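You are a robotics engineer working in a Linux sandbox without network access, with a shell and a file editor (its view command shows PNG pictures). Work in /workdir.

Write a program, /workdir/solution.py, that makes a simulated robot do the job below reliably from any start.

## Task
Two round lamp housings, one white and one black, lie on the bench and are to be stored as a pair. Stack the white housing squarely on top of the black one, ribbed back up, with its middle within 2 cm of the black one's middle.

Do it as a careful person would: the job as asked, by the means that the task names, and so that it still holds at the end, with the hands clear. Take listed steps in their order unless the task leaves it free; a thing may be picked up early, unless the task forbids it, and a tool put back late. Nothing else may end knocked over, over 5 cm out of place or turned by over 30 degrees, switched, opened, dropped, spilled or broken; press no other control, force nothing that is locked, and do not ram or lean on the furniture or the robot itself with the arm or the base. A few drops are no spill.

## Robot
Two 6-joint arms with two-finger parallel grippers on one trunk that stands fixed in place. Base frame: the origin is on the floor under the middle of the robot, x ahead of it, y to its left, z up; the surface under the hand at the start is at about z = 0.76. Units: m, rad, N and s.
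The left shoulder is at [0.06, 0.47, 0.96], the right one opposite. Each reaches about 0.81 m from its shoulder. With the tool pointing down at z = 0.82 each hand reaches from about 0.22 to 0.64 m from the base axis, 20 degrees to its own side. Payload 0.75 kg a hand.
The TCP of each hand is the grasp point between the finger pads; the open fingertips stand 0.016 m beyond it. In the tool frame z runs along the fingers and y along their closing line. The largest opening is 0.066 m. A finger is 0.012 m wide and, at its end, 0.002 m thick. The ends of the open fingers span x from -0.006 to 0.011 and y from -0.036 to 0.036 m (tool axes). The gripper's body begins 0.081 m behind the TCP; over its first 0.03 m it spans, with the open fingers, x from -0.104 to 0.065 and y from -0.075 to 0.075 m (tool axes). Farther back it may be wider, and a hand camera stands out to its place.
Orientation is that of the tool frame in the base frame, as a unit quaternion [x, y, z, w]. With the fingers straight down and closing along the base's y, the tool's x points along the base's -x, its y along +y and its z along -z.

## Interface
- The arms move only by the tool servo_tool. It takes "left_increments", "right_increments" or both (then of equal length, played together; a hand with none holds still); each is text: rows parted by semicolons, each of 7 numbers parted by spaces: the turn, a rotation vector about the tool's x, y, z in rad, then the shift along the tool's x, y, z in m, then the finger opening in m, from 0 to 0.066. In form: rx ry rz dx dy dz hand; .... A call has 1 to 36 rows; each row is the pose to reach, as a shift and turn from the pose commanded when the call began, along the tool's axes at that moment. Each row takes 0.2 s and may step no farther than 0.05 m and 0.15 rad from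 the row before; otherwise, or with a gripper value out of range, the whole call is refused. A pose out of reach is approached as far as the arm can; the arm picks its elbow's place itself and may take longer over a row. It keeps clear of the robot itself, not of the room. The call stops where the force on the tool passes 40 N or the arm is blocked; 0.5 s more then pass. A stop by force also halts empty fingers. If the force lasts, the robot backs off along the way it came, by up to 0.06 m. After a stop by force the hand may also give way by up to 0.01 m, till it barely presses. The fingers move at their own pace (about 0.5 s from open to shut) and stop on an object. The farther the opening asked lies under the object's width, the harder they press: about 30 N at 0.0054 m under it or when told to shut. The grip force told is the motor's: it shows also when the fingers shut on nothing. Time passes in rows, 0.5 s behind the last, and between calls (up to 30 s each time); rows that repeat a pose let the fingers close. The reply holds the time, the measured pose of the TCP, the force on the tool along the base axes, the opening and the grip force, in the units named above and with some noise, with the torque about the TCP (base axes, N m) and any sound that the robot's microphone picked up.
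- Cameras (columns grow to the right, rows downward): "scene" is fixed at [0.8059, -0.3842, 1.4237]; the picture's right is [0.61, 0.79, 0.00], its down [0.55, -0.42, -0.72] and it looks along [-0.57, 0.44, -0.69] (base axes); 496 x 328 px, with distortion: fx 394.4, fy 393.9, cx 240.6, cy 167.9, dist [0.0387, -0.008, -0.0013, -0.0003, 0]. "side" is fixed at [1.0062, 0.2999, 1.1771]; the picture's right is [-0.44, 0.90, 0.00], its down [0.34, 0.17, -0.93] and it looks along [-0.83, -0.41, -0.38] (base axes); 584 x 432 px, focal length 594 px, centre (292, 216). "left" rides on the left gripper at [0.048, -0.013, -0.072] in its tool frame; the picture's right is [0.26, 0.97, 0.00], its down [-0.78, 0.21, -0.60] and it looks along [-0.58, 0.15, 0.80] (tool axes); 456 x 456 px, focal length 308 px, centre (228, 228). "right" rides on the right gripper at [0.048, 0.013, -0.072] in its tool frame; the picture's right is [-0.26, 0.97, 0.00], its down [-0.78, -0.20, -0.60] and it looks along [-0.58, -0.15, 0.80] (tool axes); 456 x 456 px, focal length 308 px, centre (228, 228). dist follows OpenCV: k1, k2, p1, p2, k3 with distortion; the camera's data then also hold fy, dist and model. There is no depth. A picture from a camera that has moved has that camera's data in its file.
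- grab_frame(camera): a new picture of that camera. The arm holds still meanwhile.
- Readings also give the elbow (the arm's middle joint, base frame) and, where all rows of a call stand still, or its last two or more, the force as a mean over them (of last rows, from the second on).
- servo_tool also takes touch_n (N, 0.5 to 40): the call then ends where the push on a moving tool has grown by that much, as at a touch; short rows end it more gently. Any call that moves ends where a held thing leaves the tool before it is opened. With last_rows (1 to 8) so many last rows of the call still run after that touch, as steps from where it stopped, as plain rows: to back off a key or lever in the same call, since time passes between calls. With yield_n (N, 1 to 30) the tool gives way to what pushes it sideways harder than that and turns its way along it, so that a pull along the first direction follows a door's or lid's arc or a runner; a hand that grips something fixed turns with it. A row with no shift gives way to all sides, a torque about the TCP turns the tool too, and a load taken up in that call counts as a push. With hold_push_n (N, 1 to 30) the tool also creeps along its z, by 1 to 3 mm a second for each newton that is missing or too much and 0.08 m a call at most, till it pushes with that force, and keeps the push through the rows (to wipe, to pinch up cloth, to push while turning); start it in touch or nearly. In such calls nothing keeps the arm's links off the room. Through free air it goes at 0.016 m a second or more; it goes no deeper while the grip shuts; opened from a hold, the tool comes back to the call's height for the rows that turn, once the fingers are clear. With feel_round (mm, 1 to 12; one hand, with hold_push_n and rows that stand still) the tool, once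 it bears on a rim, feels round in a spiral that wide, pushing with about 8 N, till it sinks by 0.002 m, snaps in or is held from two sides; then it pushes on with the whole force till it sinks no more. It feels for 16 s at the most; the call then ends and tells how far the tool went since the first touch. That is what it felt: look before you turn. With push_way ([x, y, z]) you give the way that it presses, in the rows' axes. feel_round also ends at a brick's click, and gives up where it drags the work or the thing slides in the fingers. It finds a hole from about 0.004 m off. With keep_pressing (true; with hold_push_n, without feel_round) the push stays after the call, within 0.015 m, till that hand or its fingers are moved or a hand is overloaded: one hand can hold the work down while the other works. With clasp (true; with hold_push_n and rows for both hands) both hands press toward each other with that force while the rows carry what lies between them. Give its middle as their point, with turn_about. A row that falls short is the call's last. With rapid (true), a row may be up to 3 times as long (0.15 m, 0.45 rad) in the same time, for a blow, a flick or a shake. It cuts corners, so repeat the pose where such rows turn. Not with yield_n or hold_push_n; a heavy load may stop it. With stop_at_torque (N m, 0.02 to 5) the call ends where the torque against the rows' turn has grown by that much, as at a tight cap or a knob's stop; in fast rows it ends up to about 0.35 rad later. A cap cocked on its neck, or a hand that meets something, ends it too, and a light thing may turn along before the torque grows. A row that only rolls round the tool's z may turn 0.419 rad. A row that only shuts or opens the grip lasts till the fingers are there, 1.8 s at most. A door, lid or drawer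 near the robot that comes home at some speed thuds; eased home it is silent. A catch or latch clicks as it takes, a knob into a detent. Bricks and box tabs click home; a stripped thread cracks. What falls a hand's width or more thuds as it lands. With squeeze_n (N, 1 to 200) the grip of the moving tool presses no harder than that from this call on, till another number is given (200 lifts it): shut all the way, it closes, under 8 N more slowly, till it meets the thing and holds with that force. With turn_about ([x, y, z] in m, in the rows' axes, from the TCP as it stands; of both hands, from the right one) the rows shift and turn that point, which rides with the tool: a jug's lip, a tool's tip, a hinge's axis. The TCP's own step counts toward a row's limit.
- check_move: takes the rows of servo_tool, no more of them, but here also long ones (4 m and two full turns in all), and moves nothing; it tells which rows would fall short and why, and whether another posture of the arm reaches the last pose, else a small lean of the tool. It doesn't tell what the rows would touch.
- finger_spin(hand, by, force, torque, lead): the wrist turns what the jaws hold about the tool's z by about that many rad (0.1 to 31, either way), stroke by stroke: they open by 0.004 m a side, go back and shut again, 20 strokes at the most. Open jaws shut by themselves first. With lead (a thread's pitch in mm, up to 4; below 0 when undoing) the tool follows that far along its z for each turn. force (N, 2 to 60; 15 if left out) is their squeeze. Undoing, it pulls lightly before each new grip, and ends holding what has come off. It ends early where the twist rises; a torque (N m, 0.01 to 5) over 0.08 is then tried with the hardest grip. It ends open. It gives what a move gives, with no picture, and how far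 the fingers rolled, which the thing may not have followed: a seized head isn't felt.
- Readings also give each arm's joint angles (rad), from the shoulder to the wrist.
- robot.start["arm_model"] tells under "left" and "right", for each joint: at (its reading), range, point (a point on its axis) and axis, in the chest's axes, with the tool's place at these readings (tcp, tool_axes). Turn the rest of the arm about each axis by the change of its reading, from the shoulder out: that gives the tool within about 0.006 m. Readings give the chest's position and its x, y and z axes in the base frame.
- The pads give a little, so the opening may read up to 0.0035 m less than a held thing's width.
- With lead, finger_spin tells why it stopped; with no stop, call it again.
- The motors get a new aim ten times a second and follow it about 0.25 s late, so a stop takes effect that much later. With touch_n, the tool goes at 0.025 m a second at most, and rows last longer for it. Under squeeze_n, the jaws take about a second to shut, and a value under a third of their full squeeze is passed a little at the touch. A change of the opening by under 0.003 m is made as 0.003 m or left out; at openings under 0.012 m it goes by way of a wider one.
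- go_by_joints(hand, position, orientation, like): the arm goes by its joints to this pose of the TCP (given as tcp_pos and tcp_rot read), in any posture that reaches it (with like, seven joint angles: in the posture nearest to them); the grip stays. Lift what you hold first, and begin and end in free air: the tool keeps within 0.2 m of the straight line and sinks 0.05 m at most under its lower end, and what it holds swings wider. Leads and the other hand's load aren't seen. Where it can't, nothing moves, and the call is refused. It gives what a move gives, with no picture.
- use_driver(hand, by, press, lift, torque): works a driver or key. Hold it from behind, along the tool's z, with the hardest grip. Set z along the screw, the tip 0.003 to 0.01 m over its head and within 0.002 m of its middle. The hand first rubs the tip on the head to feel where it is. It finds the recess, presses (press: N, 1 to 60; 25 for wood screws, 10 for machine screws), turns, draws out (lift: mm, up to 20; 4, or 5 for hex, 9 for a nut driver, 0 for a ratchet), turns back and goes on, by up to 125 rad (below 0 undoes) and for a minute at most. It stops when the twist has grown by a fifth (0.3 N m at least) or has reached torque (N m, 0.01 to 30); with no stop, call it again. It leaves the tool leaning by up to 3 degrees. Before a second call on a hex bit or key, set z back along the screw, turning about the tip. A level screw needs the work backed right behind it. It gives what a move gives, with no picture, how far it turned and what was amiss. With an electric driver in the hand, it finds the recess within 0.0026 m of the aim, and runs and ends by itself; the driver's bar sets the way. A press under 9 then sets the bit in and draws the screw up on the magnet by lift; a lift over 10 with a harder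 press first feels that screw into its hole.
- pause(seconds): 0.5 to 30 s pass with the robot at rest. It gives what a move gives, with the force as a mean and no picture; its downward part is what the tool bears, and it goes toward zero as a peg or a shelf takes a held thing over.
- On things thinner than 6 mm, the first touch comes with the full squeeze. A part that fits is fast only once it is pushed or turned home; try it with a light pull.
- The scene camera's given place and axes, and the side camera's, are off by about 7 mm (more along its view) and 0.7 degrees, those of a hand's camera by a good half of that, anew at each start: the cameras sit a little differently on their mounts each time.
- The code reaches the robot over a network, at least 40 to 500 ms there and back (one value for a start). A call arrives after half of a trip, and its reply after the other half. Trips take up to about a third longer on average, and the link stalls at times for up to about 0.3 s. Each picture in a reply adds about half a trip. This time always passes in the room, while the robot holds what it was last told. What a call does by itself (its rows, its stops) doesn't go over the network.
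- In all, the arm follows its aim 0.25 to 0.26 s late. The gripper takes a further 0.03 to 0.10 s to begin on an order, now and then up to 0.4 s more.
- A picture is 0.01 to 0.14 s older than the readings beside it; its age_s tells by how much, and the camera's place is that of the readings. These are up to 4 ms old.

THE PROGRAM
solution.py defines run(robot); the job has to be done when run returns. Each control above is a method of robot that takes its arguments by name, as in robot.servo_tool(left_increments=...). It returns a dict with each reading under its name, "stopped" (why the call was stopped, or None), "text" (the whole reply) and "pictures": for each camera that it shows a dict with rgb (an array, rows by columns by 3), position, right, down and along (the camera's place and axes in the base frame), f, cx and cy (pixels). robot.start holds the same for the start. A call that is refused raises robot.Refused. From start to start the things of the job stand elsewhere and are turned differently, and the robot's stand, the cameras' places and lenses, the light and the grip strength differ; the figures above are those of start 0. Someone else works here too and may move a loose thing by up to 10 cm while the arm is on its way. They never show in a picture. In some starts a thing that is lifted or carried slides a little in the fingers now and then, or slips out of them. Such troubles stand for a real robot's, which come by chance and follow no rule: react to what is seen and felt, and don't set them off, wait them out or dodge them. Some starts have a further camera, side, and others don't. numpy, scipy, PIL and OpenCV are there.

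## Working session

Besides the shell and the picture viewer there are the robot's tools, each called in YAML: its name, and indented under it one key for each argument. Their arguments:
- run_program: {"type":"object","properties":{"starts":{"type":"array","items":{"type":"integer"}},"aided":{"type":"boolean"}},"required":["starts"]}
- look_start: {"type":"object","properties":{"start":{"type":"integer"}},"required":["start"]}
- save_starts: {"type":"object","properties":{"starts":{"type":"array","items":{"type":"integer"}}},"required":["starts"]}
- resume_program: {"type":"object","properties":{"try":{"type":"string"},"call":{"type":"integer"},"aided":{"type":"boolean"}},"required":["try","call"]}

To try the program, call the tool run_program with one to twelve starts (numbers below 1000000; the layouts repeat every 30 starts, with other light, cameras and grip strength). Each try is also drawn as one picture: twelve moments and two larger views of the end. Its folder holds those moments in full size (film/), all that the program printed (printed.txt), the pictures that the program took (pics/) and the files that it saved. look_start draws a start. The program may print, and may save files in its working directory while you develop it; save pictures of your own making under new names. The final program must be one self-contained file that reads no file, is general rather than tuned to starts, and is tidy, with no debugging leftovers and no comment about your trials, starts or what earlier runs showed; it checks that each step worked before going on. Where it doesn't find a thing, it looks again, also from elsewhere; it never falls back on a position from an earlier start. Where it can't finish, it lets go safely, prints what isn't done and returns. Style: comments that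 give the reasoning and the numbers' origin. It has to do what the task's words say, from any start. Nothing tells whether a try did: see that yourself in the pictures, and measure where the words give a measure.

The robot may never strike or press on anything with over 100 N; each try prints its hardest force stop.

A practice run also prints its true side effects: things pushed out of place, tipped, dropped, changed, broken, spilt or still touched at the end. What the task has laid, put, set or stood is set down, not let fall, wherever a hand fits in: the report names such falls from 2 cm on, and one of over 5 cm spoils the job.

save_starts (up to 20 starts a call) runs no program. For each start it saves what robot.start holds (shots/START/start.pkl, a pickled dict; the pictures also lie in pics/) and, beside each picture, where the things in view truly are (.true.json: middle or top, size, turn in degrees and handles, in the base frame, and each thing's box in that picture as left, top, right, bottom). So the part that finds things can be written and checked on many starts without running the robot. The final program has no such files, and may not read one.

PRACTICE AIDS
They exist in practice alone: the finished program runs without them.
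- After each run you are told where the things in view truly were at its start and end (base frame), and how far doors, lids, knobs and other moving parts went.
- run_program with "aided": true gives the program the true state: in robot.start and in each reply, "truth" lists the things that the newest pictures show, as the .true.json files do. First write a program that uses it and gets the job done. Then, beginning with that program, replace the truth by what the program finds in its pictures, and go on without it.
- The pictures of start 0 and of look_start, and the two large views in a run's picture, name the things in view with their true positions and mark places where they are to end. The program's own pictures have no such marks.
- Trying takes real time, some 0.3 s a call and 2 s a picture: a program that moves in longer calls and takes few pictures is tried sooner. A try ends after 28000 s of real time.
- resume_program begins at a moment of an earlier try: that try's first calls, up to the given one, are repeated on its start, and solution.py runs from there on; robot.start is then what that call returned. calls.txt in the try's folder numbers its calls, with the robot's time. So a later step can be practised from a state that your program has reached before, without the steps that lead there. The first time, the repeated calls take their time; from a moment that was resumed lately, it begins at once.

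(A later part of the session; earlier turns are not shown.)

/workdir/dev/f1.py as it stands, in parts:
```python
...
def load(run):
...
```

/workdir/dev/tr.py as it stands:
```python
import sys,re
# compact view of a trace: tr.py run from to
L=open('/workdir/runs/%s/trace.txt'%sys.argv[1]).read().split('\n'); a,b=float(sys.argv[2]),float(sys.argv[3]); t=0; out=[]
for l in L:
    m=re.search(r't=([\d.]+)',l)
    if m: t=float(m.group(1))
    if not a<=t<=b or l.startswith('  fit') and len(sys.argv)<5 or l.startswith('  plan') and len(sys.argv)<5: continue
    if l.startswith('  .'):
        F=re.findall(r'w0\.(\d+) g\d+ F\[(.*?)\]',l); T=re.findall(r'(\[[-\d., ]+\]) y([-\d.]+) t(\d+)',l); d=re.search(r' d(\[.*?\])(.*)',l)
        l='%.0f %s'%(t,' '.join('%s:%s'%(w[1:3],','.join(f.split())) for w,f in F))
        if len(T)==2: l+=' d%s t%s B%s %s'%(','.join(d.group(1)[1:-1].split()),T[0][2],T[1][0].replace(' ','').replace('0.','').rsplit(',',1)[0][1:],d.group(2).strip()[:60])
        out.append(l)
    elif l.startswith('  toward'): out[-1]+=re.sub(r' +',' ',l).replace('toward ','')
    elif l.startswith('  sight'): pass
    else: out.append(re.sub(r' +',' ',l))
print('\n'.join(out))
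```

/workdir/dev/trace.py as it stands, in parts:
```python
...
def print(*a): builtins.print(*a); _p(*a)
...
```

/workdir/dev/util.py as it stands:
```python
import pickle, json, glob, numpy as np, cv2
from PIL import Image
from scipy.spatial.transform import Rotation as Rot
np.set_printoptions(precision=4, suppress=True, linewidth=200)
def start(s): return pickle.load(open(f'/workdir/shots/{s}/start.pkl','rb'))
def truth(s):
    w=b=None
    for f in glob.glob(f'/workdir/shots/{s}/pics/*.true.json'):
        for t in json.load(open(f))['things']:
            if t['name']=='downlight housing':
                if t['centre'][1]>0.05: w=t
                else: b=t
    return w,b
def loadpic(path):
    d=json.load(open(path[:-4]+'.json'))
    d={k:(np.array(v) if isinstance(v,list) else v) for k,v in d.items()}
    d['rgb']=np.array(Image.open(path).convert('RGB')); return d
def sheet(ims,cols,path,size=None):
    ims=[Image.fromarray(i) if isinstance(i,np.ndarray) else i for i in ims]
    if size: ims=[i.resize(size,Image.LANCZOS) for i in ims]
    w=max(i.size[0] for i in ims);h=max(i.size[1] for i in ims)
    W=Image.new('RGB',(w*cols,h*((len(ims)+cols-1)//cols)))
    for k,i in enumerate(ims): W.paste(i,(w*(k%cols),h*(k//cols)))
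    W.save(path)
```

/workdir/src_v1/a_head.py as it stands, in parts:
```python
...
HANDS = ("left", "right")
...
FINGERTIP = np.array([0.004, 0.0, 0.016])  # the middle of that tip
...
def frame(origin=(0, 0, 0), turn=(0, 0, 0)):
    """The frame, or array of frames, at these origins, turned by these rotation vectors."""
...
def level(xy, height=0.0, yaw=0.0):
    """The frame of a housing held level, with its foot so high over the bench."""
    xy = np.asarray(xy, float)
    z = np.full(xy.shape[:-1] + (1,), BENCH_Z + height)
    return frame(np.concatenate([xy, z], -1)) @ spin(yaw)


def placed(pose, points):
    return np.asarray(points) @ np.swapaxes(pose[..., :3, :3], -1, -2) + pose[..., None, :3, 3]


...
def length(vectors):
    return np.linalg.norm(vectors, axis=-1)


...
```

```bash
cd /workdir && cat runs/010_start17/printed.txt; python3 dev/tr.py 010_start17 0 135 | cut -c1-170
```

```text
Fetching the white housing with the left hand.
Stacking with both hands.
Looking again, as a move was stopped: stopped in row 3 (right hand): the held thing left the tool; the commanded pose is now the measured one.
Stacking with both hands.
Looking again, as the fingers do not get down beside the clip.
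Stacking with both hands.
Looking again, as a move was stopped: stopped in row 2 (right hand): the held thing left the tool; the commanded pose is now the measured one.
Stacking with both hands.
Looking again, as a move was stopped: stopped in row 5 (right hand): the held thing left the tool; the commanded pose is now the measured one.
While letting go, a move was stopped: stopped in row 1 (right hand): the force on the tool passed its limit at 40 N (the readings are from after the stop); the commanded pose is now the measured one.
Stacking with both hands.
Looking again, as a move was stopped: stopped in row 2 (left hand): the force on the tool passed its limit at 46 N (the readings are from after the stop); the commanded pose is now the measured one.
Stacking with both hands.
Looking again, as the fingers do not get down beside the clip.
Stacking with both hands.
Done: the white housing lies on the black one, 0 mm off its middle and 1 degrees off level.
 mount left (array([ 0.0003, -0.0013, 0.0009]), np.float64(0.9358974358974359))
 mount right (array([ 0.0013, 0.0005, -0.0025]), np.float64(0.9230769230769231))
 look_round (True, '[0.4743 0.4168 0.76 ] lean [-0. 0.] yaw -42', array([ 0.3369, -0.071 ]), '[0.468, 0.422, 0.781] y140.0 t1 [0.331, -0.067, 0.78] y179.0 t0 d[137 489 1]
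Fetching the white housing with the left hand.
5 65:1,0,7 65:12,11,-2 d137,489,1 t1 B331,-067 
 miss {'left': array([-2.7, 0.4, -5.8]), 'right': array([ 0.7, -1.3, 3.6])}
 see_white [0.4696 0.4212 0.7619] lean [-0.6 2.2] yaw 143
7 65:2,2,7 65:10,11,-2 d137,489,1 t1 B331,-067 
 see_white [0.4707 0.4218 0.7616] lean [-0.9 2. ] yaw 142
9 65:-7,0,5 d137,489,1 t1 B331,-067 
10 65:-6,-3,4 d137,489,1 t1 B331,-067 
12 65:-5,-1,4 d137,489,1 t1 B331,-067 
13 12:-3,1,4 d138,489,1 t1 B331,-067 
15 12:14,1,-11 d134,488,6 t1 B331,-067  off [ -3.2 -1. -11.6] lean [-1.4 -0.2]
16 12:13,2,-13 d137,490,17 t2 B331,-067  off [0.1 0.6 0.7] lean [-1.6 -1.9]
18 12:-2,1,-7 d126,461,18 t2 B331,-067  off [-3. 1. 0.5] lean [-1.8 -1.3]
20 12:-10,-2,1 d123,430,25 t3 B331,-067  off [3.7 1.6 8.2] lean [-1.4 -2.9]
21 12:-12,-1,2 d120,428,18 t2 B331,-067  off [ 0.2 -0.5 1. ] lean [-1.9 -1.6]
22 12:-9,0,3 d119,403,1 t1 B331,-067  off [1.7 0.7 1.4] lean [-2.2 -1.2]
24 12:-13,1,4 d111,373,1 t0 B331,-067  off [0.9 1.3 0. ] lean [-2.2 -1.2]
26 12:-12,2,5 d101,340,1 t0 B331,-067  off [-0.2 0. 0.3] lean [-2.3 -0.6]
27 12:-11,4,6 d92,309,1 t0 B331,-067  off [-0.8 0.6 0.6] lean [-2.2 -0.3]
29 12:-12,6,7 d85,278,1 t1 B331,-067  off [1.1 0.1 0.5] lean [-2.3 -0.2]
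30 12:-12,7,8 d76,247,1 t0 B331,-067  off [1.1 0.9 0.5] lean [-2.3 0.1]
32 12:-14,7,8 d67,215,1 t0 B331,-067  off [0.1 0.1 0.8] lean [-2.2 0.6]
33 12:-6,8,12 d67,215,1 t0 B331,-067  off [-0. 0.5 1.9] lean [-0.4 0.6]
36 65:-6,2,1 65:3,4,-3 d67,214,1 t0 B331,-067 
39 65:0,-1,-9 d67,214,1 t0 B331,-067 
40 65:0,-1,-8 d67,214,1 t0 B331,-067 
 look_round (True, '[0.3989 0.146 0.76 ] lean [-0. 0.] yaw 79', array([ 0.3374, -0.0715]), '[0.398, 0.147, 0.781] y76.0 t0 [0.331, -0.067, 0.78] y179.0 t0 d[ 67 214 1]')
Stacking with both hands.
44 65:15,-5,-3 65:-14,-19,0 d67,214,1 t0 B331,-067 
46 65:16,-5,-3 65:-14,-20,0 d67,214,1 t0 B331,-067 
 see_white [0.3988 0.1453 0.7619] lean [1.2 1.2] yaw 78
 see_white [0.3979 0.1445 0.752 ] lean [-2.3 -1.4] yaw -102
48 65:-13,7,3 65:-13,-19,3 d67,214,1 t0 B331,-067 
49 65:-13,4,3 65:-3,-5,3 d67,214,1 t0 B331,-067 
 see_white [0.3993 0.1445 0.7623] lean [0.9 1.2] yaw 78
 see_white [0.3967 0.1469 0.7537] lean [-1.8 -1.6] yaw -102
51 65:3,-1,6 65:-12,-19,5 d67,214,1 t0 B331,-067 
52 65:4,-1,6 65:-1,-2,4 d67,214,1 t0 B331,-067 
54 65:-7,3,4 65:4,5,3 d67,214,1 t0 B331,-067 
55 65:-10,6,2 65:0,-1,2 d67,214,1 t0 B331,-067 
56 12:-8,3,4 12:-4,-6,3 d66,215,1 t0 B331,-067 
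58 12:-1,-3,-11 12:0,2,-6 d61,213,2 t1 B331,-067  off [ -5.4 -1.4 -15.9] lean [0.8 0.9]
60 12:2,-6,-12 12:-1,1,-8 d64,213,12 t3 B331,-067  off [-2.5 -2. -5.5] lean [1.8 0.1]
62 12:1,0,-1 00:0,-1,-1 d68,221,16 t3 B331,-067 stopped in row 3 (right hand): the held thing left the tool;
63 12:10,-3,-10 00:15,25,-5 d65,216,34 t4 B331,-067  off [ -3.3 1.9 -12.8] lean [0.3 1.3]
64 12:6,-3,-10 00:2,4,-8 d66,215,45 t5 B331,-067  off [-2.2 1.5 -2.2] lean [0.6 0.5]
66 12:15,-6,-5 00:6,8,-5 d68,213,46 t5 B331,-067  off [ 3.2 -2.8 6.1] lean [-0.4 -0.8]
67 12:11,-5,-4 00:-1,-4,-1 d67,214,44 t5 B331,-067  off [ 1.3 -1.4 3.4] lean [-0.3 -0.4]
68 12:11,-3,-3 00:-8,-14,0 d66,216,41 t5 B331,-067  off [ 0.2 -0.1 2.2] lean [-0.1 -0.4]
69 12:-1,0,1 00:-8,-13,2 d66,216,41 t5 B331,-067  off [ 0.6 -0.2 4.9] lean [-0.1 -0.3]
70 12:-4,2,4 00:3,4,5 d66,215,40 t5 B331,-067  off [ 0.7 -0.1 3.2] lean [-0.1 -0.6]
71 12:-12,4,2 00:2,4,5 d64,217,33 t5 B331,-067  off [-1.3 1.1 -1.6] lean [0.1 0.3]
72 12:-7,3,3 00:3,5,5 d65,216,28 t4 B331,-067  off [-1.2 0.4 0.3] lean [-0. 0.4]
73 12:-5,2,4 00:2,4,6 d68,215,24 t5 B331,-067  off [ 2.7 -0.3 1.5] lean [ 0. -0.2]
74 12:2,-1,4 00:0,1,4 d68,215,21 t5 B331,-067  off [ 2.4 -1.1 1.4] lean [-0.2 -0.6]
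76 12:2,0,5 00:-2,-3,5 d65,215,16 t5 B331,-067  off [-0.5 -0.4 0.4] lean [-0.2 0. ]
77 12:3,-1,5 00:-1,-2,6 d65,215,11 t5 B331,-067  off [-0.5 -0.7 0.2] lean [-0.2 -0.1]
78 12:-5,3,5 00:-1,-2,5 d64,216,6 t4 B331,-067  off [-1.6 0.4 -0.2] lean [0.1 0.5]
79 12:-4,2,5 00:1,1,6 d65,216,4 t3 B331,-067  off [ 0.2 1.1 -0.5] lean [0.3 0.1]
80 12:-2,5,5 00:3,4,8 d66,216,1 t1 B331,-067  off [ 2.1 1. -0.4] lean [ 0.4 -0.1]
81 12:-4,4,6 00:3,4,6 d66,216,1 t0 B331,-067  off [ 2.8 -0. 1.3] lean [-0.3 -0. ]
82 12:-2,4,7 00:7,7,5 d66,216,1 t0 B331,-067  off [ 2.5 -0.3 1.4] lean [-0.4 -0.1]
83 12:4,2,7 00:11,11,10 d66,216,1 t0 B331,-067  off [ 2.3 -0.3 0.8] lean [-0.3 -0.2]
84 12:6,3,7 00:11,12,9 d65,216,1 t0 B331,-067  off [ 1.2 -0.4 -0.3] lean [ 0.1 -0.1]
86 12:12,-1,7 00:10,8,5 d65,216,1 t0 B331,-067  off [ 1.1 -0.3 -0.5] lean [ 0.2 -0.2]
Looking again, as a move was stopped: stopped in row 3 (right hand): the held thing left the tool; the commanded pose is now the measured one.
88 65:-7,2,0 65:-1,-1,2 d60,219,1 t0 B331,-067 
91 65:0,-1,-9 65:12,18,-4 d60,219,1 t0 B331,-067 
92 65:5,-1,-8 65:9,14,-2 d60,219,1 t0 B331,-067 
 look_round (True, '[0.3975 0.1468 0.76 ] lean [-0. 0.] yaw 77', array([ 0.3372, -0.0713]), '[0.391, 0.152, 0.781] y74.0 t0 [0.331, -0.067, 0.78] y179.0 t0 d[ 60 219 1]')
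Stacking with both hands.
96 65:2,-1,6 65:-13,-19,-1 d60,219,1 t0 B331,-067 
97 65:3,0,6 65:-12,-17,1 d60,219,1 t0 B331,-067 
 see_white [0.3913 0.1492 0.7623] lean [1.3 1.3] yaw 76
 see_white [0.3906 0.1489 0.752 ] lean [-2.2 -1.4] yaw -104
99 65:-3,1,5 65:-12,-20,2 d60,219,1 t0 B331,-067 
 see_white [0.3922 0.1491 0.7623] lean [0.8 1.2] yaw 76
 see_white [0.3895 0.1511 0.7536] lean [-1.8 -1.7] yaw -104
102 65:2,0,6 65:-5,-7,4 d60,219,1 t0 B331,-067 
103 65:6,-1,3 65:0,1,4 d60,219,1 t0 B331,-067 
104 65:0,0,0 65:0,-2,1 d60,219,1 t0 B331,-067 
105 65:-3,2,1 65:-5,-8,0 d60,219,1 t0 B331,-067 
 miss {'left': array([ 1.4, -0.7, 2.5]), 'right': array([1.8, 3. , 5.9])}
Looking again, as the fingers do not get down beside the clip.
108 65:0,0,-9 65:12,21,-4 d60,219,1 t0 B331,-067 
 miss {'left': array([ 4.6, 1. , 12.4]), 'right': array([-1.2, -0.5, 11.4])}
 look_round (True, '[0.3913 0.1488 0.76 ] lean [-0. 0.] yaw 76', array([ 0.3371, -0.0711]), '[0.391, 0.152, 0.781] y74.0 t0 [0.331, -0.067, 0.78] y179.0 t0 d[ 60 219 1]')
Stacking with both hands.
112 65:14,-4,-1 65:-12,-17,1 d60,219,1 t0 B331,-067 
113 65:12,-2,1 65:-12,-19,0 d60,219,1 t0 B331,-067 
 miss {'left': array([-0.4, 0.3, -4.4]), 'right': array([-0. , -0.7, -0.5])}
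 see_white [0.3914 0.1492 0.7624] lean [1.2 1.4] yaw 77
 see_white [0.3909 0.1493 0.7525] lean [-2.1 -1.4] yaw -104
115 65:-4,2,4 65:-12,-19,3 d60,219,1 t0 B331,-067 
 miss {'left': array([-1.6, 1.8, -6.4]), 'right': array([-2.8, 2.1, 0.5])}
 see_white [0.3916 0.149 0.762 ] lean [1.1 1.4] yaw 77
 see_white [0.3895 0.1512 0.7533] lean [-1.9 -1.6] yaw -104
117 65:2,-1,5 65:-11,-20,5 d60,219,1 t0 B331,-067 
119 12:-4,3,6 12:-5,-9,6 d60,219,1 t0 B331,-067 
121 12:1,-3,-10 12:0,2,-6 d54,219,1 t1 B331,-067  off [ -6.3 0.4 -16.7] lean [0.3 1.1]
122 12:-2,-4,-11 12:-1,1,-8 d57,218,11 t4 B331,-067  off [-3.1 -0.9 -5.5] lean [ 2.6 -0.1]
124 12:2,-2,-8 12:-10,-15,-4 d63,220,22 t1 B331,-067  off [ 2.7 -0.2 7.8] lean [-3.6 0.6]
125 12:6,-3,-10 12:14,26,-7 d60,220,9 t5 B331,-067  off [-0.8 1.3 -5.7] lean [ 2.7 -0.6]
127 12:1,-4,-10 12:-1,0,-8 d59,218,29 t3 B331,-067  off [-0.8 -1.7 -2.6] lean [ 0.4 -0.1]
128 12:0,-3,-11 12:-2,0,-9 d59,220,47 t3 B331,-067  off [-0.7 -0.2 -1.5] lean [0.3 0.3]
130 12:-5,3,-5 12:13,24,-4 d52,186,54 t3 B331,-067  off [1.2 3.4 7. ] lean [ 0.4 -0.3]
131 12:-11,5,1 12:12,23,-4 d53,182,53 t6 B331,-067  off [ 2.7 -0.2 5.4] lean [ 2.6 -1.2]
132 12:2,-1,6 12:-9,-16,-2 d54,180,55 t1 B331,-067  off [ 3.1 -3.3 8.3] lean [-2.1 0.2]
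134 12:5,-1,3 12:4,6,4 d52,184,49 t1 B331,-067  off [1.5 1.7 1.4] lean [-2.5 0.9]
```

View /workdir/runs/010_start17/film.png

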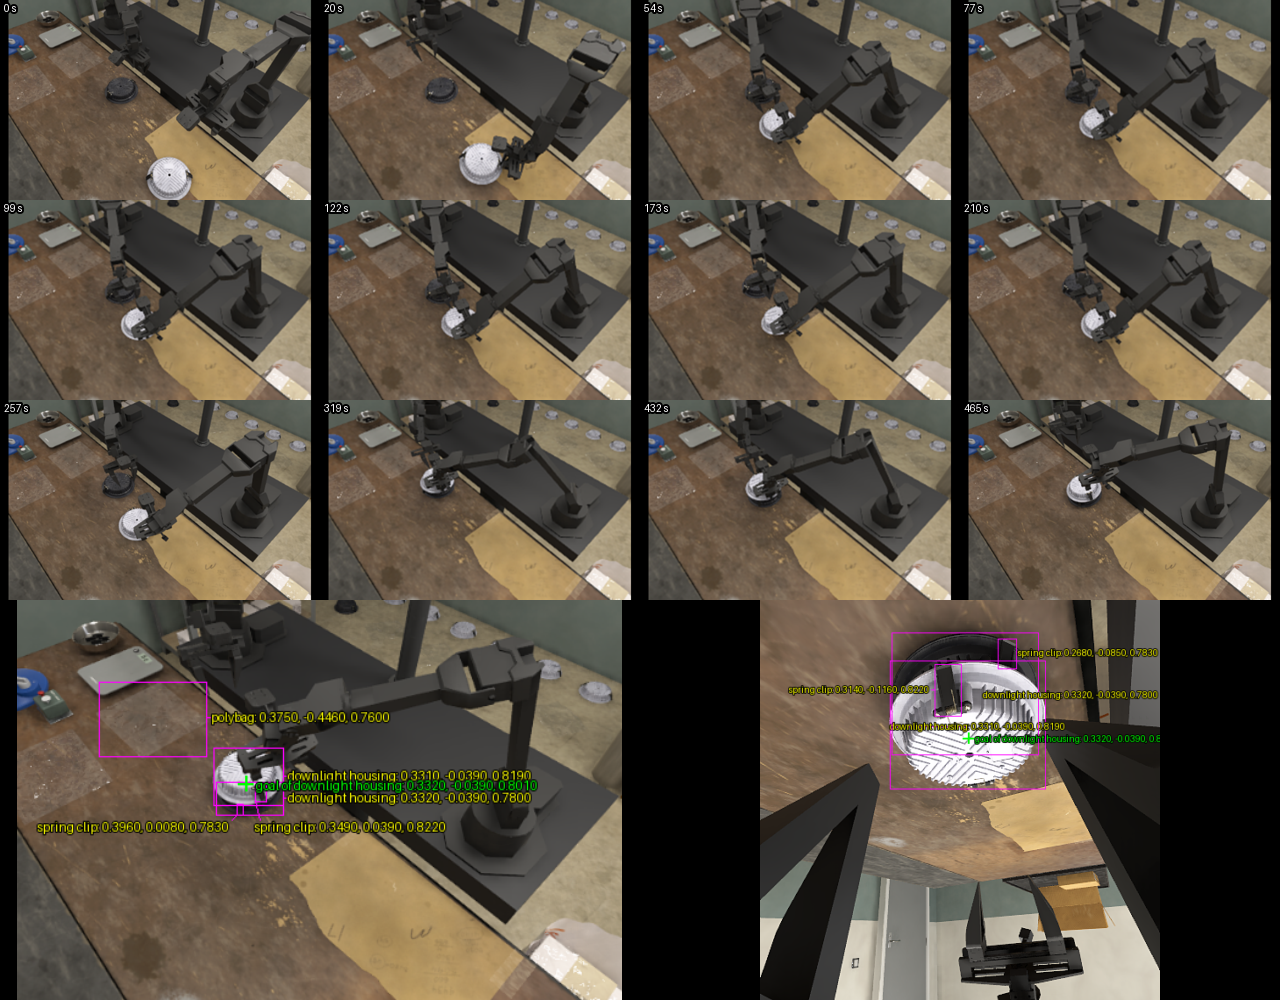

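```bash
cd /workdir/dev && cat dv.py | head -40; ls ../runs/*/log.pkl; cat > f7.py <<'EOF'
from f1 import *
for run in sys.argv[1:]:
    D=load(run)
    for h in HANDS:
        R=D[h]; k=[i for i,r in enumerate(R) if r['stop']]; R=R[:k[0]] if k else R
        if len(R)<10: continue
        lag=np.array([r['lag'] for r in R]); tau=np.array([r['tau'] for r in R]); dq=np.array([r['dq'] for r in R]); w=np.array([r['w'] for r in R])
        print(run,h,len(R))
        for j in range(6):
            A=np.c_[lag[:,j],np.ones(len(R))]; c=np.linalg.lstsq(A,tau[:,j],rcond=None)[0]; res=tau[:,j]-A@c
            s='  j%d Kp %7.1f t0 %5.2f res %.2f |'%(j,c[0],c[1],res.std())
            for name,m in (('free',w>0.05),('held',w<0.05)):
                for sg in (1,-1):
                    mm=m&(sg*dq[:,j]>0.006)
                    s+=' %s%s n%2d lag %6.1f±%4.1f tau %5.2f'%(name,'+' if sg>0 else '-',mm.sum(),1000*np.median(lag[mm,j]) if mm.any() else 0,1000*lag[mm,j].std() if mm.any() else 0,np.median(tau[mm,j]) if mm.any() else 0)
            print(s)
EOF
python3 f7.py 010_start12 010_start1 010_start17 2>&1 | tail -50
```

```text
from util import *
import sys,time
exec(open('/workdir/src/a_head.py').read()+open('/workdir/src/b_vision.py').read())
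def tool(st,h):
    return frame(st[h+'_tcp_pos'],Rotation.from_quat(st[h+'_tcp_rot']).as_rotvec())
def camT(p):
    T=np.eye(4); T[:3,:3]=Rotation.from_matrix(np.array([p['right'],p['down'],p['along']]).T).as_matrix(); T[:3,3]=p['position']; return T
def drawv(v,rgb,poses):
    im=rgb.copy().astype(np.float32); im[v.clear<1]=im[v.clear<1]*0.6+[0,0,70]; im=im.clip(0,255).astype(np.uint8)
    for p,c in poses:
        if p is None: continue
        for q in v.project(placed(p,outline(v,p)[0])): cv2.circle(im,tuple(int(round(x*16)) for x in q),16,c,-1,cv2.LINE_AA,4)
    return im
def lean_of(p): return np.degrees([-p[1,2],p[0,2]]).round(1)
../runs/008_start1/log.pkl
../runs/008_start12/log.pkl
../runs/008_start17/log.pkl
../runs/009_start12/log.pkl
../runs/010_start1/log.pkl
../runs/010_start12/log.pkl
../runs/010_start17/log.pkl
010_start12 left 149
  j0 Kp   -45.9 t0  0.13 res 1.60 | free+ n 6 lag    4.4± 1.7 tau -0.05 free- n 8 lag   -1.7± 1.8 tau -1.05 held+ n20 lag    0.3± 3.2 tau  0.91 held- n 9 lag   -3.7± 1.3 tau -1.01
  j1 Kp  -168.7 t0 -3.80 res 3.19 | free+ n12 lag    0.3± 1.6 tau -0.86 free- n 7 lag  -38.0± 6.0 tau  2.21 held+ n20 lag   -4.1± 3.0 tau  1.09 held- n20 lag  -39.8±16.4 tau  0.38
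  j2 Kp  -411.5 t0 -2.52 res 2.18 | free+ n11 lag   -0.6± 6.8 tau -3.21 free- n 8 lag  -14.4± 5.4 tau  4.69 held+ n43 lag    9.5± 7.1 tau -7.85 held- n24 lag  -16.2± 4.1 tau  5.32
  j3 Kp   -50.5 t0  1.41 res 0.69 | free+ n17 lag   24.1± 8.5 tau -0.05 free- n10 lag   19.4± 6.4 tau  0.03 held+ n56 lag   17.0±11.7 tau  1.12 held- n37 lag   16.8± 5.9 tau -0.28
  j4 Kp   -81.1 t0  0.25 res 2.68 | free+ n11 lag    7.9± 5.9 tau  0.79 free- n11 lag    1.5± 3.7 tau  0.77 held+ n28 lag    7.3± 3.7 tau  2.77 held- n36 lag    3.0± 5.3 tau -2.97
  j5 Kp    -2.4 t0 -0.04 res 0.08 | free+ n 9 lag   -7.8±10.7 tau  0.03 free- n16 lag   -3.7± 8.2 tau -0.04 held+ n38 lag   -0.7± 8.4 tau  0.01 held- n54 lag  -12.4± 8.3 tau -0.04
010_start12 right 149
  j0 Kp  -126.2 t0 -0.17 res 0.96 | free+ n 4 lag    2.9± 1.0 tau  1.22 free- n 5 lag   -4.1± 1.7 tau  0.13 held+ n23 lag    6.1± 8.1 tau -1.08 held- n18 lag   -6.6± 4.6 tau  0.23
  j1 Kp   -71.4 t0 -0.64 res 1.93 | free+ n10 lag    8.7± 4.3 tau  1.44 free- n 8 lag  -30.4± 8.0 tau  3.20 held+ n 8 lag    9.1± 2.6 tau -0.96 held- n15 lag  -32.7± 6.3 tau  0.68
  j2 Kp  -438.8 t0  0.92 res 2.18 | free+ n 6 lag    7.6± 8.2 tau -3.86 free- n14 lag   -5.6± 5.0 tau  5.17 held+ n26 lag    7.6± 4.0 tau -4.21 held- n25 lag   -4.6± 4.1 tau  3.72
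  j3 Kp   -25.1 t0 -0.17 res 0.43 | free+ n 4 lag   -6.6± 7.3 tau  0.03 free- n 7 lag   -2.7± 4.5 tau -0.33 held+ n31 lag   -5.5± 5.3 tau  0.52 held- n36 lag   -6.9± 7.8 tau -0.45
  j4 Kp    32.3 t0  0.35 res 2.16 | free+ n11 lag    0.3± 4.5 tau  2.42 free- n 7 lag   -2.5± 5.9 tau -1.30 held+ n22 lag    0.3± 3.9 tau  1.43 held- n32 lag   -4.8± 3.6 tau -0.66
  j5 Kp    -7.1 t0  0.03 res 0.07 | free+ n 9 lag    2.5± 3.7 tau  0.00 free- n 6 lag   -0.5± 6.6 tau  0.01 held+ n40 lag    4.6± 8.1 tau  0.05 held- n37 lag   -4.1± 6.2 tau  0.02
010_start1 left 561
  j0 Kp  -100.9 t0  0.08 res 0.96 | free+ n18 lag    3.5± 1.4 tau -0.36 free- n22 lag   -1.8± 1.9 tau -0.26 held+ n115 lag    3.4± 4.3 tau  0.19 held- n89 lag   -3.0± 4.6 tau -0.21
  j1 Kp   -86.4 t0 -0.76 res 2.35 | free+ n36 lag    8.7± 2.2 tau -0.12 free- n17 lag  -33.3± 3.7 tau  1.44 held+ n29 lag    7.4± 2.3 tau  1.21 held- n46 lag  -32.4±16.9 tau  1.02
  j2 Kp  -408.4 t0  0.91 res 1.99 | free+ n29 lag    8.3± 4.6 tau -2.66 free- n25 lag   -5.3± 4.4 tau  4.28 held+ n179 lag   11.2± 5.1 tau -4.50 held- n169 lag   -4.9± 4.7 tau  4.12
  j3 Kp    -6.1 t0  0.12 res 0.45 | free+ n33 lag    3.7± 6.4 tau  0.03 free- n28 lag   -1.6± 4.9 tau  0.19 held+ n185 lag    3.0± 6.0 tau  0.49 held- n215 lag   -3.1± 5.9 tau -0.18
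  j4 Kp    42.9 t0 -0.27 res 2.28 | free+ n25 lag    2.2± 4.3 tau -0.53 free- n31 lag   -6.7± 5.3 tau  0.12 held+ n187 lag    4.8± 4.7 tau  1.53 held- n189 lag   -2.8± 4.7 tau -2.18
  j5 Kp    -8.7 t0  0.01 res 0.10 | free+ n26 lag    3.7± 5.9 tau  0.02 free- n32 lag   -2.6± 6.4 tau -0.03 held+ n217 lag    0.7± 7.9 tau  0.07 held- n178 lag   -7.5± 9.3 tau  0.04
010_start1 right 561
  j0 Kp   -99.1 t0  0.03 res 0.56 | free+ n26 lag    3.0± 2.6 tau -0.36 free- n20 lag   -1.0± 2.2 tau -0.00 held+ n153 lag   -1.6± 3.6 tau  0.61 held- n148 lag   -5.1± 3.6 tau  0.33
  j1 Kp   -99.7 t0 -0.01 res 1.27 | free+ n35 lag   13.2± 2.2 tau -1.67 free- n17 lag  -17.1± 6.1 tau  1.31 held+ n61 lag   11.6± 2.3 tau -2.08 held- n79 lag  -21.6± 8.6 tau  1.35
  j2 Kp  -368.0 t0 -0.04 res 1.30 | free+ n27 lag    5.0± 4.7 tau -2.52 free- n19 lag  -10.4± 4.6 tau  4.67 held+ n159 lag    6.7± 3.7 tau -2.70 held- n130 lag   -6.2± 3.5 tau  3.05
  j3 Kp    -2.9 t0  0.01 res 0.33 | free+ n34 lag  -11.5± 8.2 tau  0.16 free- n29 lag  -16.2± 7.0 tau -0.07 held+ n217 lag  -13.2± 9.3 tau  0.18 held- n193 lag  -22.0± 9.3 tau -0.18
  j4 Kp    40.0 t0  0.03 res 1.13 | free+ n26 lag    5.1± 3.5 tau -0.03 free- n25 lag   -6.0± 4.2 tau -0.20 held+ n137 lag    5.7± 5.0 tau  0.87 held- n164 lag   -4.5± 4.5 tau -0.38
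  j5 Kp    -2.7 t0  0.00 res 0.12 | free+ n26 lag   18.6± 6.5 tau  0.04 free- n39 lag   11.6± 9.0 tau -0.04 held+ n198 lag   22.1±12.1 tau -0.01 held- n216 lag   14.7±10.2 tau -0.13
010_start17 left 33
  j0 Kp   -37.5 t0  0.24 res 0.70 | free+ n 5 lag    0.9± 1.8 tau -0.24 free- n 3 lag   -3.2± 1.1 tau  0.37 held+ n11 lag    5.8± 5.1 tau  0.24 held- n 3 lag   -6.0± 2.9 tau -0.43
  j1 Kp   -81.1 t0  0.17 res 1.22 | free+ n 6 lag   10.9± 3.7 tau -1.44 free- n 3 lag  -31.0± 1.3 tau  3.25 held+ n 8 lag   13.9± 3.1 tau -0.34 held- n 3 lag  -26.7± 5.0 tau  2.35
  j2 Kp  -440.9 t0  1.09 res 1.10 | free+ n 5 lag    7.0± 2.8 tau -2.59 free- n 5 lag   -4.8± 1.7 tau  2.03 held+ n 2 lag    9.0± 1.0 tau -3.34 held- n11 lag   -4.8± 2.2 tau  3.45
  j3 Kp    16.6 t0 -0.34 res 0.35 | free+ n 8 lag    8.9± 4.8 tau  0.27 free- n 2 lag    2.2± 3.1 tau -0.37 held+ n 2 lag   12.3± 4.4 tau  0.32 held- n11 lag    2.9± 5.0 tau -0.51
  j4 Kp   115.6 t0  0.72 res 1.42 | free+ n 4 lag   -2.7± 3.6 tau  0.66 free- n 8 lag   -3.8± 3.3 tau -0.20 held+ n13 lag    1.9± 3.7 tau  1.49 held- n 0 lag    0.0± 0.0 tau  0.00
  j5 Kp    -1.7 t0 -0.01 res 0.08 | free+ n 3 lag    1.2± 1.9 tau -0.08 free- n 6 lag   -4.6± 3.8 tau -0.04 held+ n 2 lag   -5.2± 4.5 tau  0.06 held- n 8 lag  -10.1± 5.8 tau  0.07
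010_start17 right 33
  j0 Kp   -38.6 t0  0.06 res 0.35 | free+ n 2 lag    2.6± 1.6 tau  0.79 free- n 2 lag    0.7± 2.0 tau -0.45 held+ n 1 lag   -4.4± 0.0 tau  0.93 held- n 0 lag    0.0± 0.0 tau  0.00
  j1 Kp   -56.0 t0  0.61 res 1.22 | free+ n 4 lag   17.4± 3.8 tau  1.66 free- n 2 lag  -12.9± 0.6 tau  0.18 held+ n 0 lag    0.0± 0.0 tau  0.00 held- n 0 lag    0.0± 0.0 tau  0.00
  j2 Kp  -276.4 t0 -0.94 res 2.38 | free+ n 2 lag    4.4± 1.6 tau -2.84 free- n 4 lag  -12.9± 7.6 tau  6.15 held+ n 0 lag    0.0± 0.0 tau  0.00 held- n 1 lag   -3.0± 0.0 tau  2.32
  j3 Kp    -3.9 t0 -0.03 res 0.11 | free+ n 4 lag   -7.6± 8.0 tau  0.14 free- n 3 lag   -3.1± 5.6 tau  0.00 held+ n 0 lag    0.0± 0.0 tau  0.00 held- n 1 lag   -9.6± 0.0 tau  0.08
  j4 Kp    14.8 t0 -0.31 res 1.85 | free+ n 2 lag    8.9± 1.5 tau  4.02 free- n 5 lag   -6.5± 5.1 tau  1.35 held+ n 2 lag    4.9± 0.4 tau -0.08 held- n 0 lag    0.0± 0.0 tau  0.00
  j5 Kp    -1.6 t0  0.00 res 0.04 | free+ n 3 lag   -1.6± 3.9 tau  0.06 free- n 3 lag    6.2± 7.2 tau -0.08 held+ n 1 lag   13.4± 0.0 tau -0.07 held- n 0 lag    0.0± 0.0 tau  0.00
```

```bash
cd /workdir && cp -r src src_v2 && python3 -c "
import pickle
s=pickle.load(open('shots/0/start.pkl','rb'))
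m=s['arm_model']['left']
for k,v in m.items(): print(k,v)
print([k for k in s])
"
cat > dev/exp1.py <<'EOF'

import pickle
np.set_printoptions(precision=1, suppress=True, linewidth=220)
J6=[0,1,3,4,5,6]
def twist(A,B): return np.r_[(B-A)[:3,3],Rotation.from_matrix(B[:3,:3]@A[:3,:3].T).as_rotvec()]
def moved(A,t): return frame(A[:3,3]+t[:3],t[3:])@frame(-A[:3,3])@A
def hand_at(station, tilt):
    radius, height = station
    return frame((radius, 0, height), (0, tilt, 0)) @ frame(turn=(np.pi, 0, 0)) @ frame(-FINGERTIP)
class A:
    def __init__(s,robot,hand):
        s.robot,s.hand,s.st=robot,hand,robot.start; s.aim=s.tool(); s.log=[]
        s.edges=np.array([[-0.003,-0.025,-0.006,-0.003,-0.003,-0.003],[0.003,0.010,0.006,0.003,0.003,0.003]])
    def tool(s): return frame(s.st[s.hand+'_tcp_pos'],Rotation.from_quat(s.st[s.hand+'_tcp_rot']).as_rotvec())
    def J(s):
        m=s.robot.start['arm_model'][s.hand]; T=frame(s.robot.start['chest position']); cols=[]
        for i in J6:
            p=np.array(m['point'][i]); ax=np.array(m['axis'][i]); a=T[:3,:3]@ax
            cols.append(np.r_[np.cross(a,s.tool()[:3,3]-placed(T,[p])[0]),a])
            T=T@frame(p,ax*(s.st[s.hand+'_joint angles'][i]-m['at'][i]))@frame(-p)
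        return np.array(cols).T
    def play(s,aims,tag=''):
        rows=[]
        for a in aims:
            c=np.linalg.inv(s.aim)@a
            rows.append(' '.join('%.5f'%v for v in [*Rotation.from_matrix(c[:3,:3]).as_rotvec(),*c[:3,3],0.066]))
        s.st=s.robot.servo_tool(**{s.hand+'_increments':'; '.join(rows)}); s.aim=aims[-1]
        s.log.append((tag,s.st['time'],s.aim,s.tool(),s.J(),np.array(s.st[s.hand+'_joint angles'])[J6],s.st[s.hand+'_ft_force']))
    def lag(s,aim=None): return np.linalg.solve(s.J(),twist(s.tool(),s.aim if aim is None else aim))
    def big(s,goal):
        t=twist(s.tool(),goal); n=int(max(length(t[:3])/0.03,length(t[3:])/0.12))+1
        s.play([moved(s.aim,t*min(k/n,1)) for k in range(1,n+2)],'big')
def run(robot):
    a=A(robot,'left')
    g=level((0.44,-0.05),0.10,1.6)@hand_at((0.08,0.014),0.5)
    a.big(g); a.big(g)
    # single joint steps, each watched for a while
    for j,steps in ((1,[0.03,-0.018,-0.018,-0.018,0.018,0.003,-0.003]),(2,[0.015,-0.006,-0.006,-0.003,0.003,0.003]),(0,[0.008,-0.002,-0.002,0.001,0.001]),(4,[0.02,-0.005,-0.005,0.005]),(3,[0.02,-0.005,-0.005,0.005]),(5,[0.02,-0.005,-0.005,0.005])):
        for d in steps:
            t=a.J()[:,j]*d
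            a.play([moved(a.aim,t)]*2,'step %d %g'%(j,d))
            for k in range(4): a.play([a.aim]*(1,1,4,12)[k],'wait')
    pickle.dump(a.log,open('exp.pkl','wb'))
EOF
cat src/a_head.py dev/exp1.py > solution.py
```

```text
at [0.89378, 0.23771, 0.0, 1.44845, 0.00087, 1.46817, 0.89186]
range [[-3.05433, 3.05433], [-1.81514, 1.22173], [0.0, 0.0], [0.03491, 3.10669], [-3.05433, 3.05433], [-1.8326, 2.19911], [-3.05433, 3.05433]]
point [[0.06, 0.47, -0.048], [0.06, 0.47, 0.0], [0.06, 0.47, 0.0], [0.1405, 0.3698, 0.2775], [0.265, 0.215, 0.2545], [0.3272, 0.1375, 0.243], [0.3263, 0.1385, 0.1383]]
axis [[0.0, 0.0, -1.0], [0.7795, 0.6264, 0.0], [0.0, 0.0, 0.0], [0.7795, 0.6264, 0.0], [-0.6223, 0.7743, 0.1151], [0.7794, 0.6265, -0.0009], [0.0087, -0.0093, 0.9999]]
slides [False, False, False, False, False, False, False]
tcp [0.3255, 0.1394, 0.0433]
tool_axes [[-1.0, 0.001, 0.0079], [0.0011, 1.0, 0.0093], [-0.0079, 0.0093, -0.9999]]
['stopped', 'text', 'time', 'left_tcp_pos', 'left_tcp_rot', 'left_ft_force', 'left_ft_torque', 'left_width', 'left_grasp_force', 'left_joint angles', 'left_elbow', 'right_tcp_pos', 'right_tcp_rot', 'right_ft_force', 'right_ft_torque', 'right_width', 'right_grasp_force', 'right_joint angles', 'right_elbow', 'chest position', 'chest axes', 'pictures', 'arm_model']
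```

run_program:
  starts: [1,12]
  aided: true

```text
start 1: the program ran to its end; ended at 235 s after 152 calls; force stops 0; side effects: none; picture: runs/011_start1/film.png
truly, at the start (base frame, m): downlight housing middle [0.518, 0.172, 0.781], turned 140.0 degrees; downlight housing middle [0.352, -0.109, 0.78], turned 3.0 degrees; spring clip middle [0.273, -0.113, 0.783], turned to -0.0 degrees (shut 0.0, open 145.0); spring clip middle [0.458, 0.223, 0.785], turned to -0.0 degrees (shut 0.0, open 145.0); spring clip middle [0.431, -0.105, 0.783], turned to -0.0 degrees (shut 0.0, open 145.0); spring clip middle [0.579, 0.121, 0.783], turned to -0.0 degrees (shut 0.0, open 145.0)
truly, at the end (base frame, m): downlight housing middle [0.518, 0.172, 0.781], turned 140.0 degrees; downlight housing middle [0.352, -0.109, 0.78], turned 3.0 degrees; spring clip middle [0.431, -0.105, 0.783], turned to -0.0 degrees (shut 0.0, open 145.0); spring clip middle [0.579, 0.121, 0.783], turned to -0.0 degrees (shut 0.0, open 145.0); spring clip middle [0.458, 0.223, 0.785], turned to -0.0 degrees (shut 0.0, open 145.0); spring clip middle [0.273, -0.113, 0.783], turned to -0.0 degrees (shut 0.0, open 145.0)
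truly, parts that move: spring clip turns from 0 (shut) to 145 (open) degrees: -0 at the start, -0 to -0 on the way, -0 at the end; spring clip turns from 0 (shut) to 145 (open) degrees: -0 at the start, -0 to -0 on the way, -0 at the end; spring clip turns from 0 (shut) to 145 (open) degrees: -0 at the start, -0 to -0 on the way, -0 at the end; spring clip turns from 0 (shut) to 145 (open) degrees: -0 at the start, -0 to -0 on the way, -0 at the end

start 12: the program ran to its end; ended at 251 s after 152 calls; force stops 0; side effects: none; picture: runs/011_start12/film.png
truly, at the start (base frame, m): downlight housing middle [0.518, 0.172, 0.781], turned 140.0 degrees; downlight housing middle [0.451, -0.13, 0.78], turned -77.0 degrees; spring clip middle [0.433, -0.053, 0.783], turned to -0.0 degrees (shut 0.0, open 145.0); spring clip middle [0.469, -0.207, 0.783], turned to -0.0 degrees (shut 0.0, open 145.0)
truly, at the end (base frame, m): downlight housing middle [0.518, 0.172, 0.781], turned 140.0 degrees; downlight housing middle [0.451, -0.13, 0.78], turned -77.0 degrees; spring clip middle [0.433, -0.053, 0.783], turned to -0.0 degrees (shut 0.0, open 145.0); spring clip middle [0.579, 0.121, 0.783], turned to -0.0 degrees (shut 0.0, open 145.0); spring clip middle [0.458, 0.223, 0.785], turned to -0.0 degrees (shut 0.0, open 145.0); spring clip middle [0.469, -0.207, 0.783], turned to -0.0 degrees (shut 0.0, open 145.0)
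truly, parts that move: spring clip turns from 0 (shut) to 145 (open) degrees: -0 at the start, -0 to -0 on the way, -0 at the end; spring clip turns from 0 (shut) to 145 (open) degrees: -0 at the start, -0 to -0 on the way, -0 at the end; spring clip turns from 0 (shut) to 145 (open) degrees: -0 at the start, -0 to -0 on the way, -0 at the end; spring clip turns from 0 (shut) to 145 (open) degrees: -0 at the start, -0 to -0 on the way, -0 at the end
```

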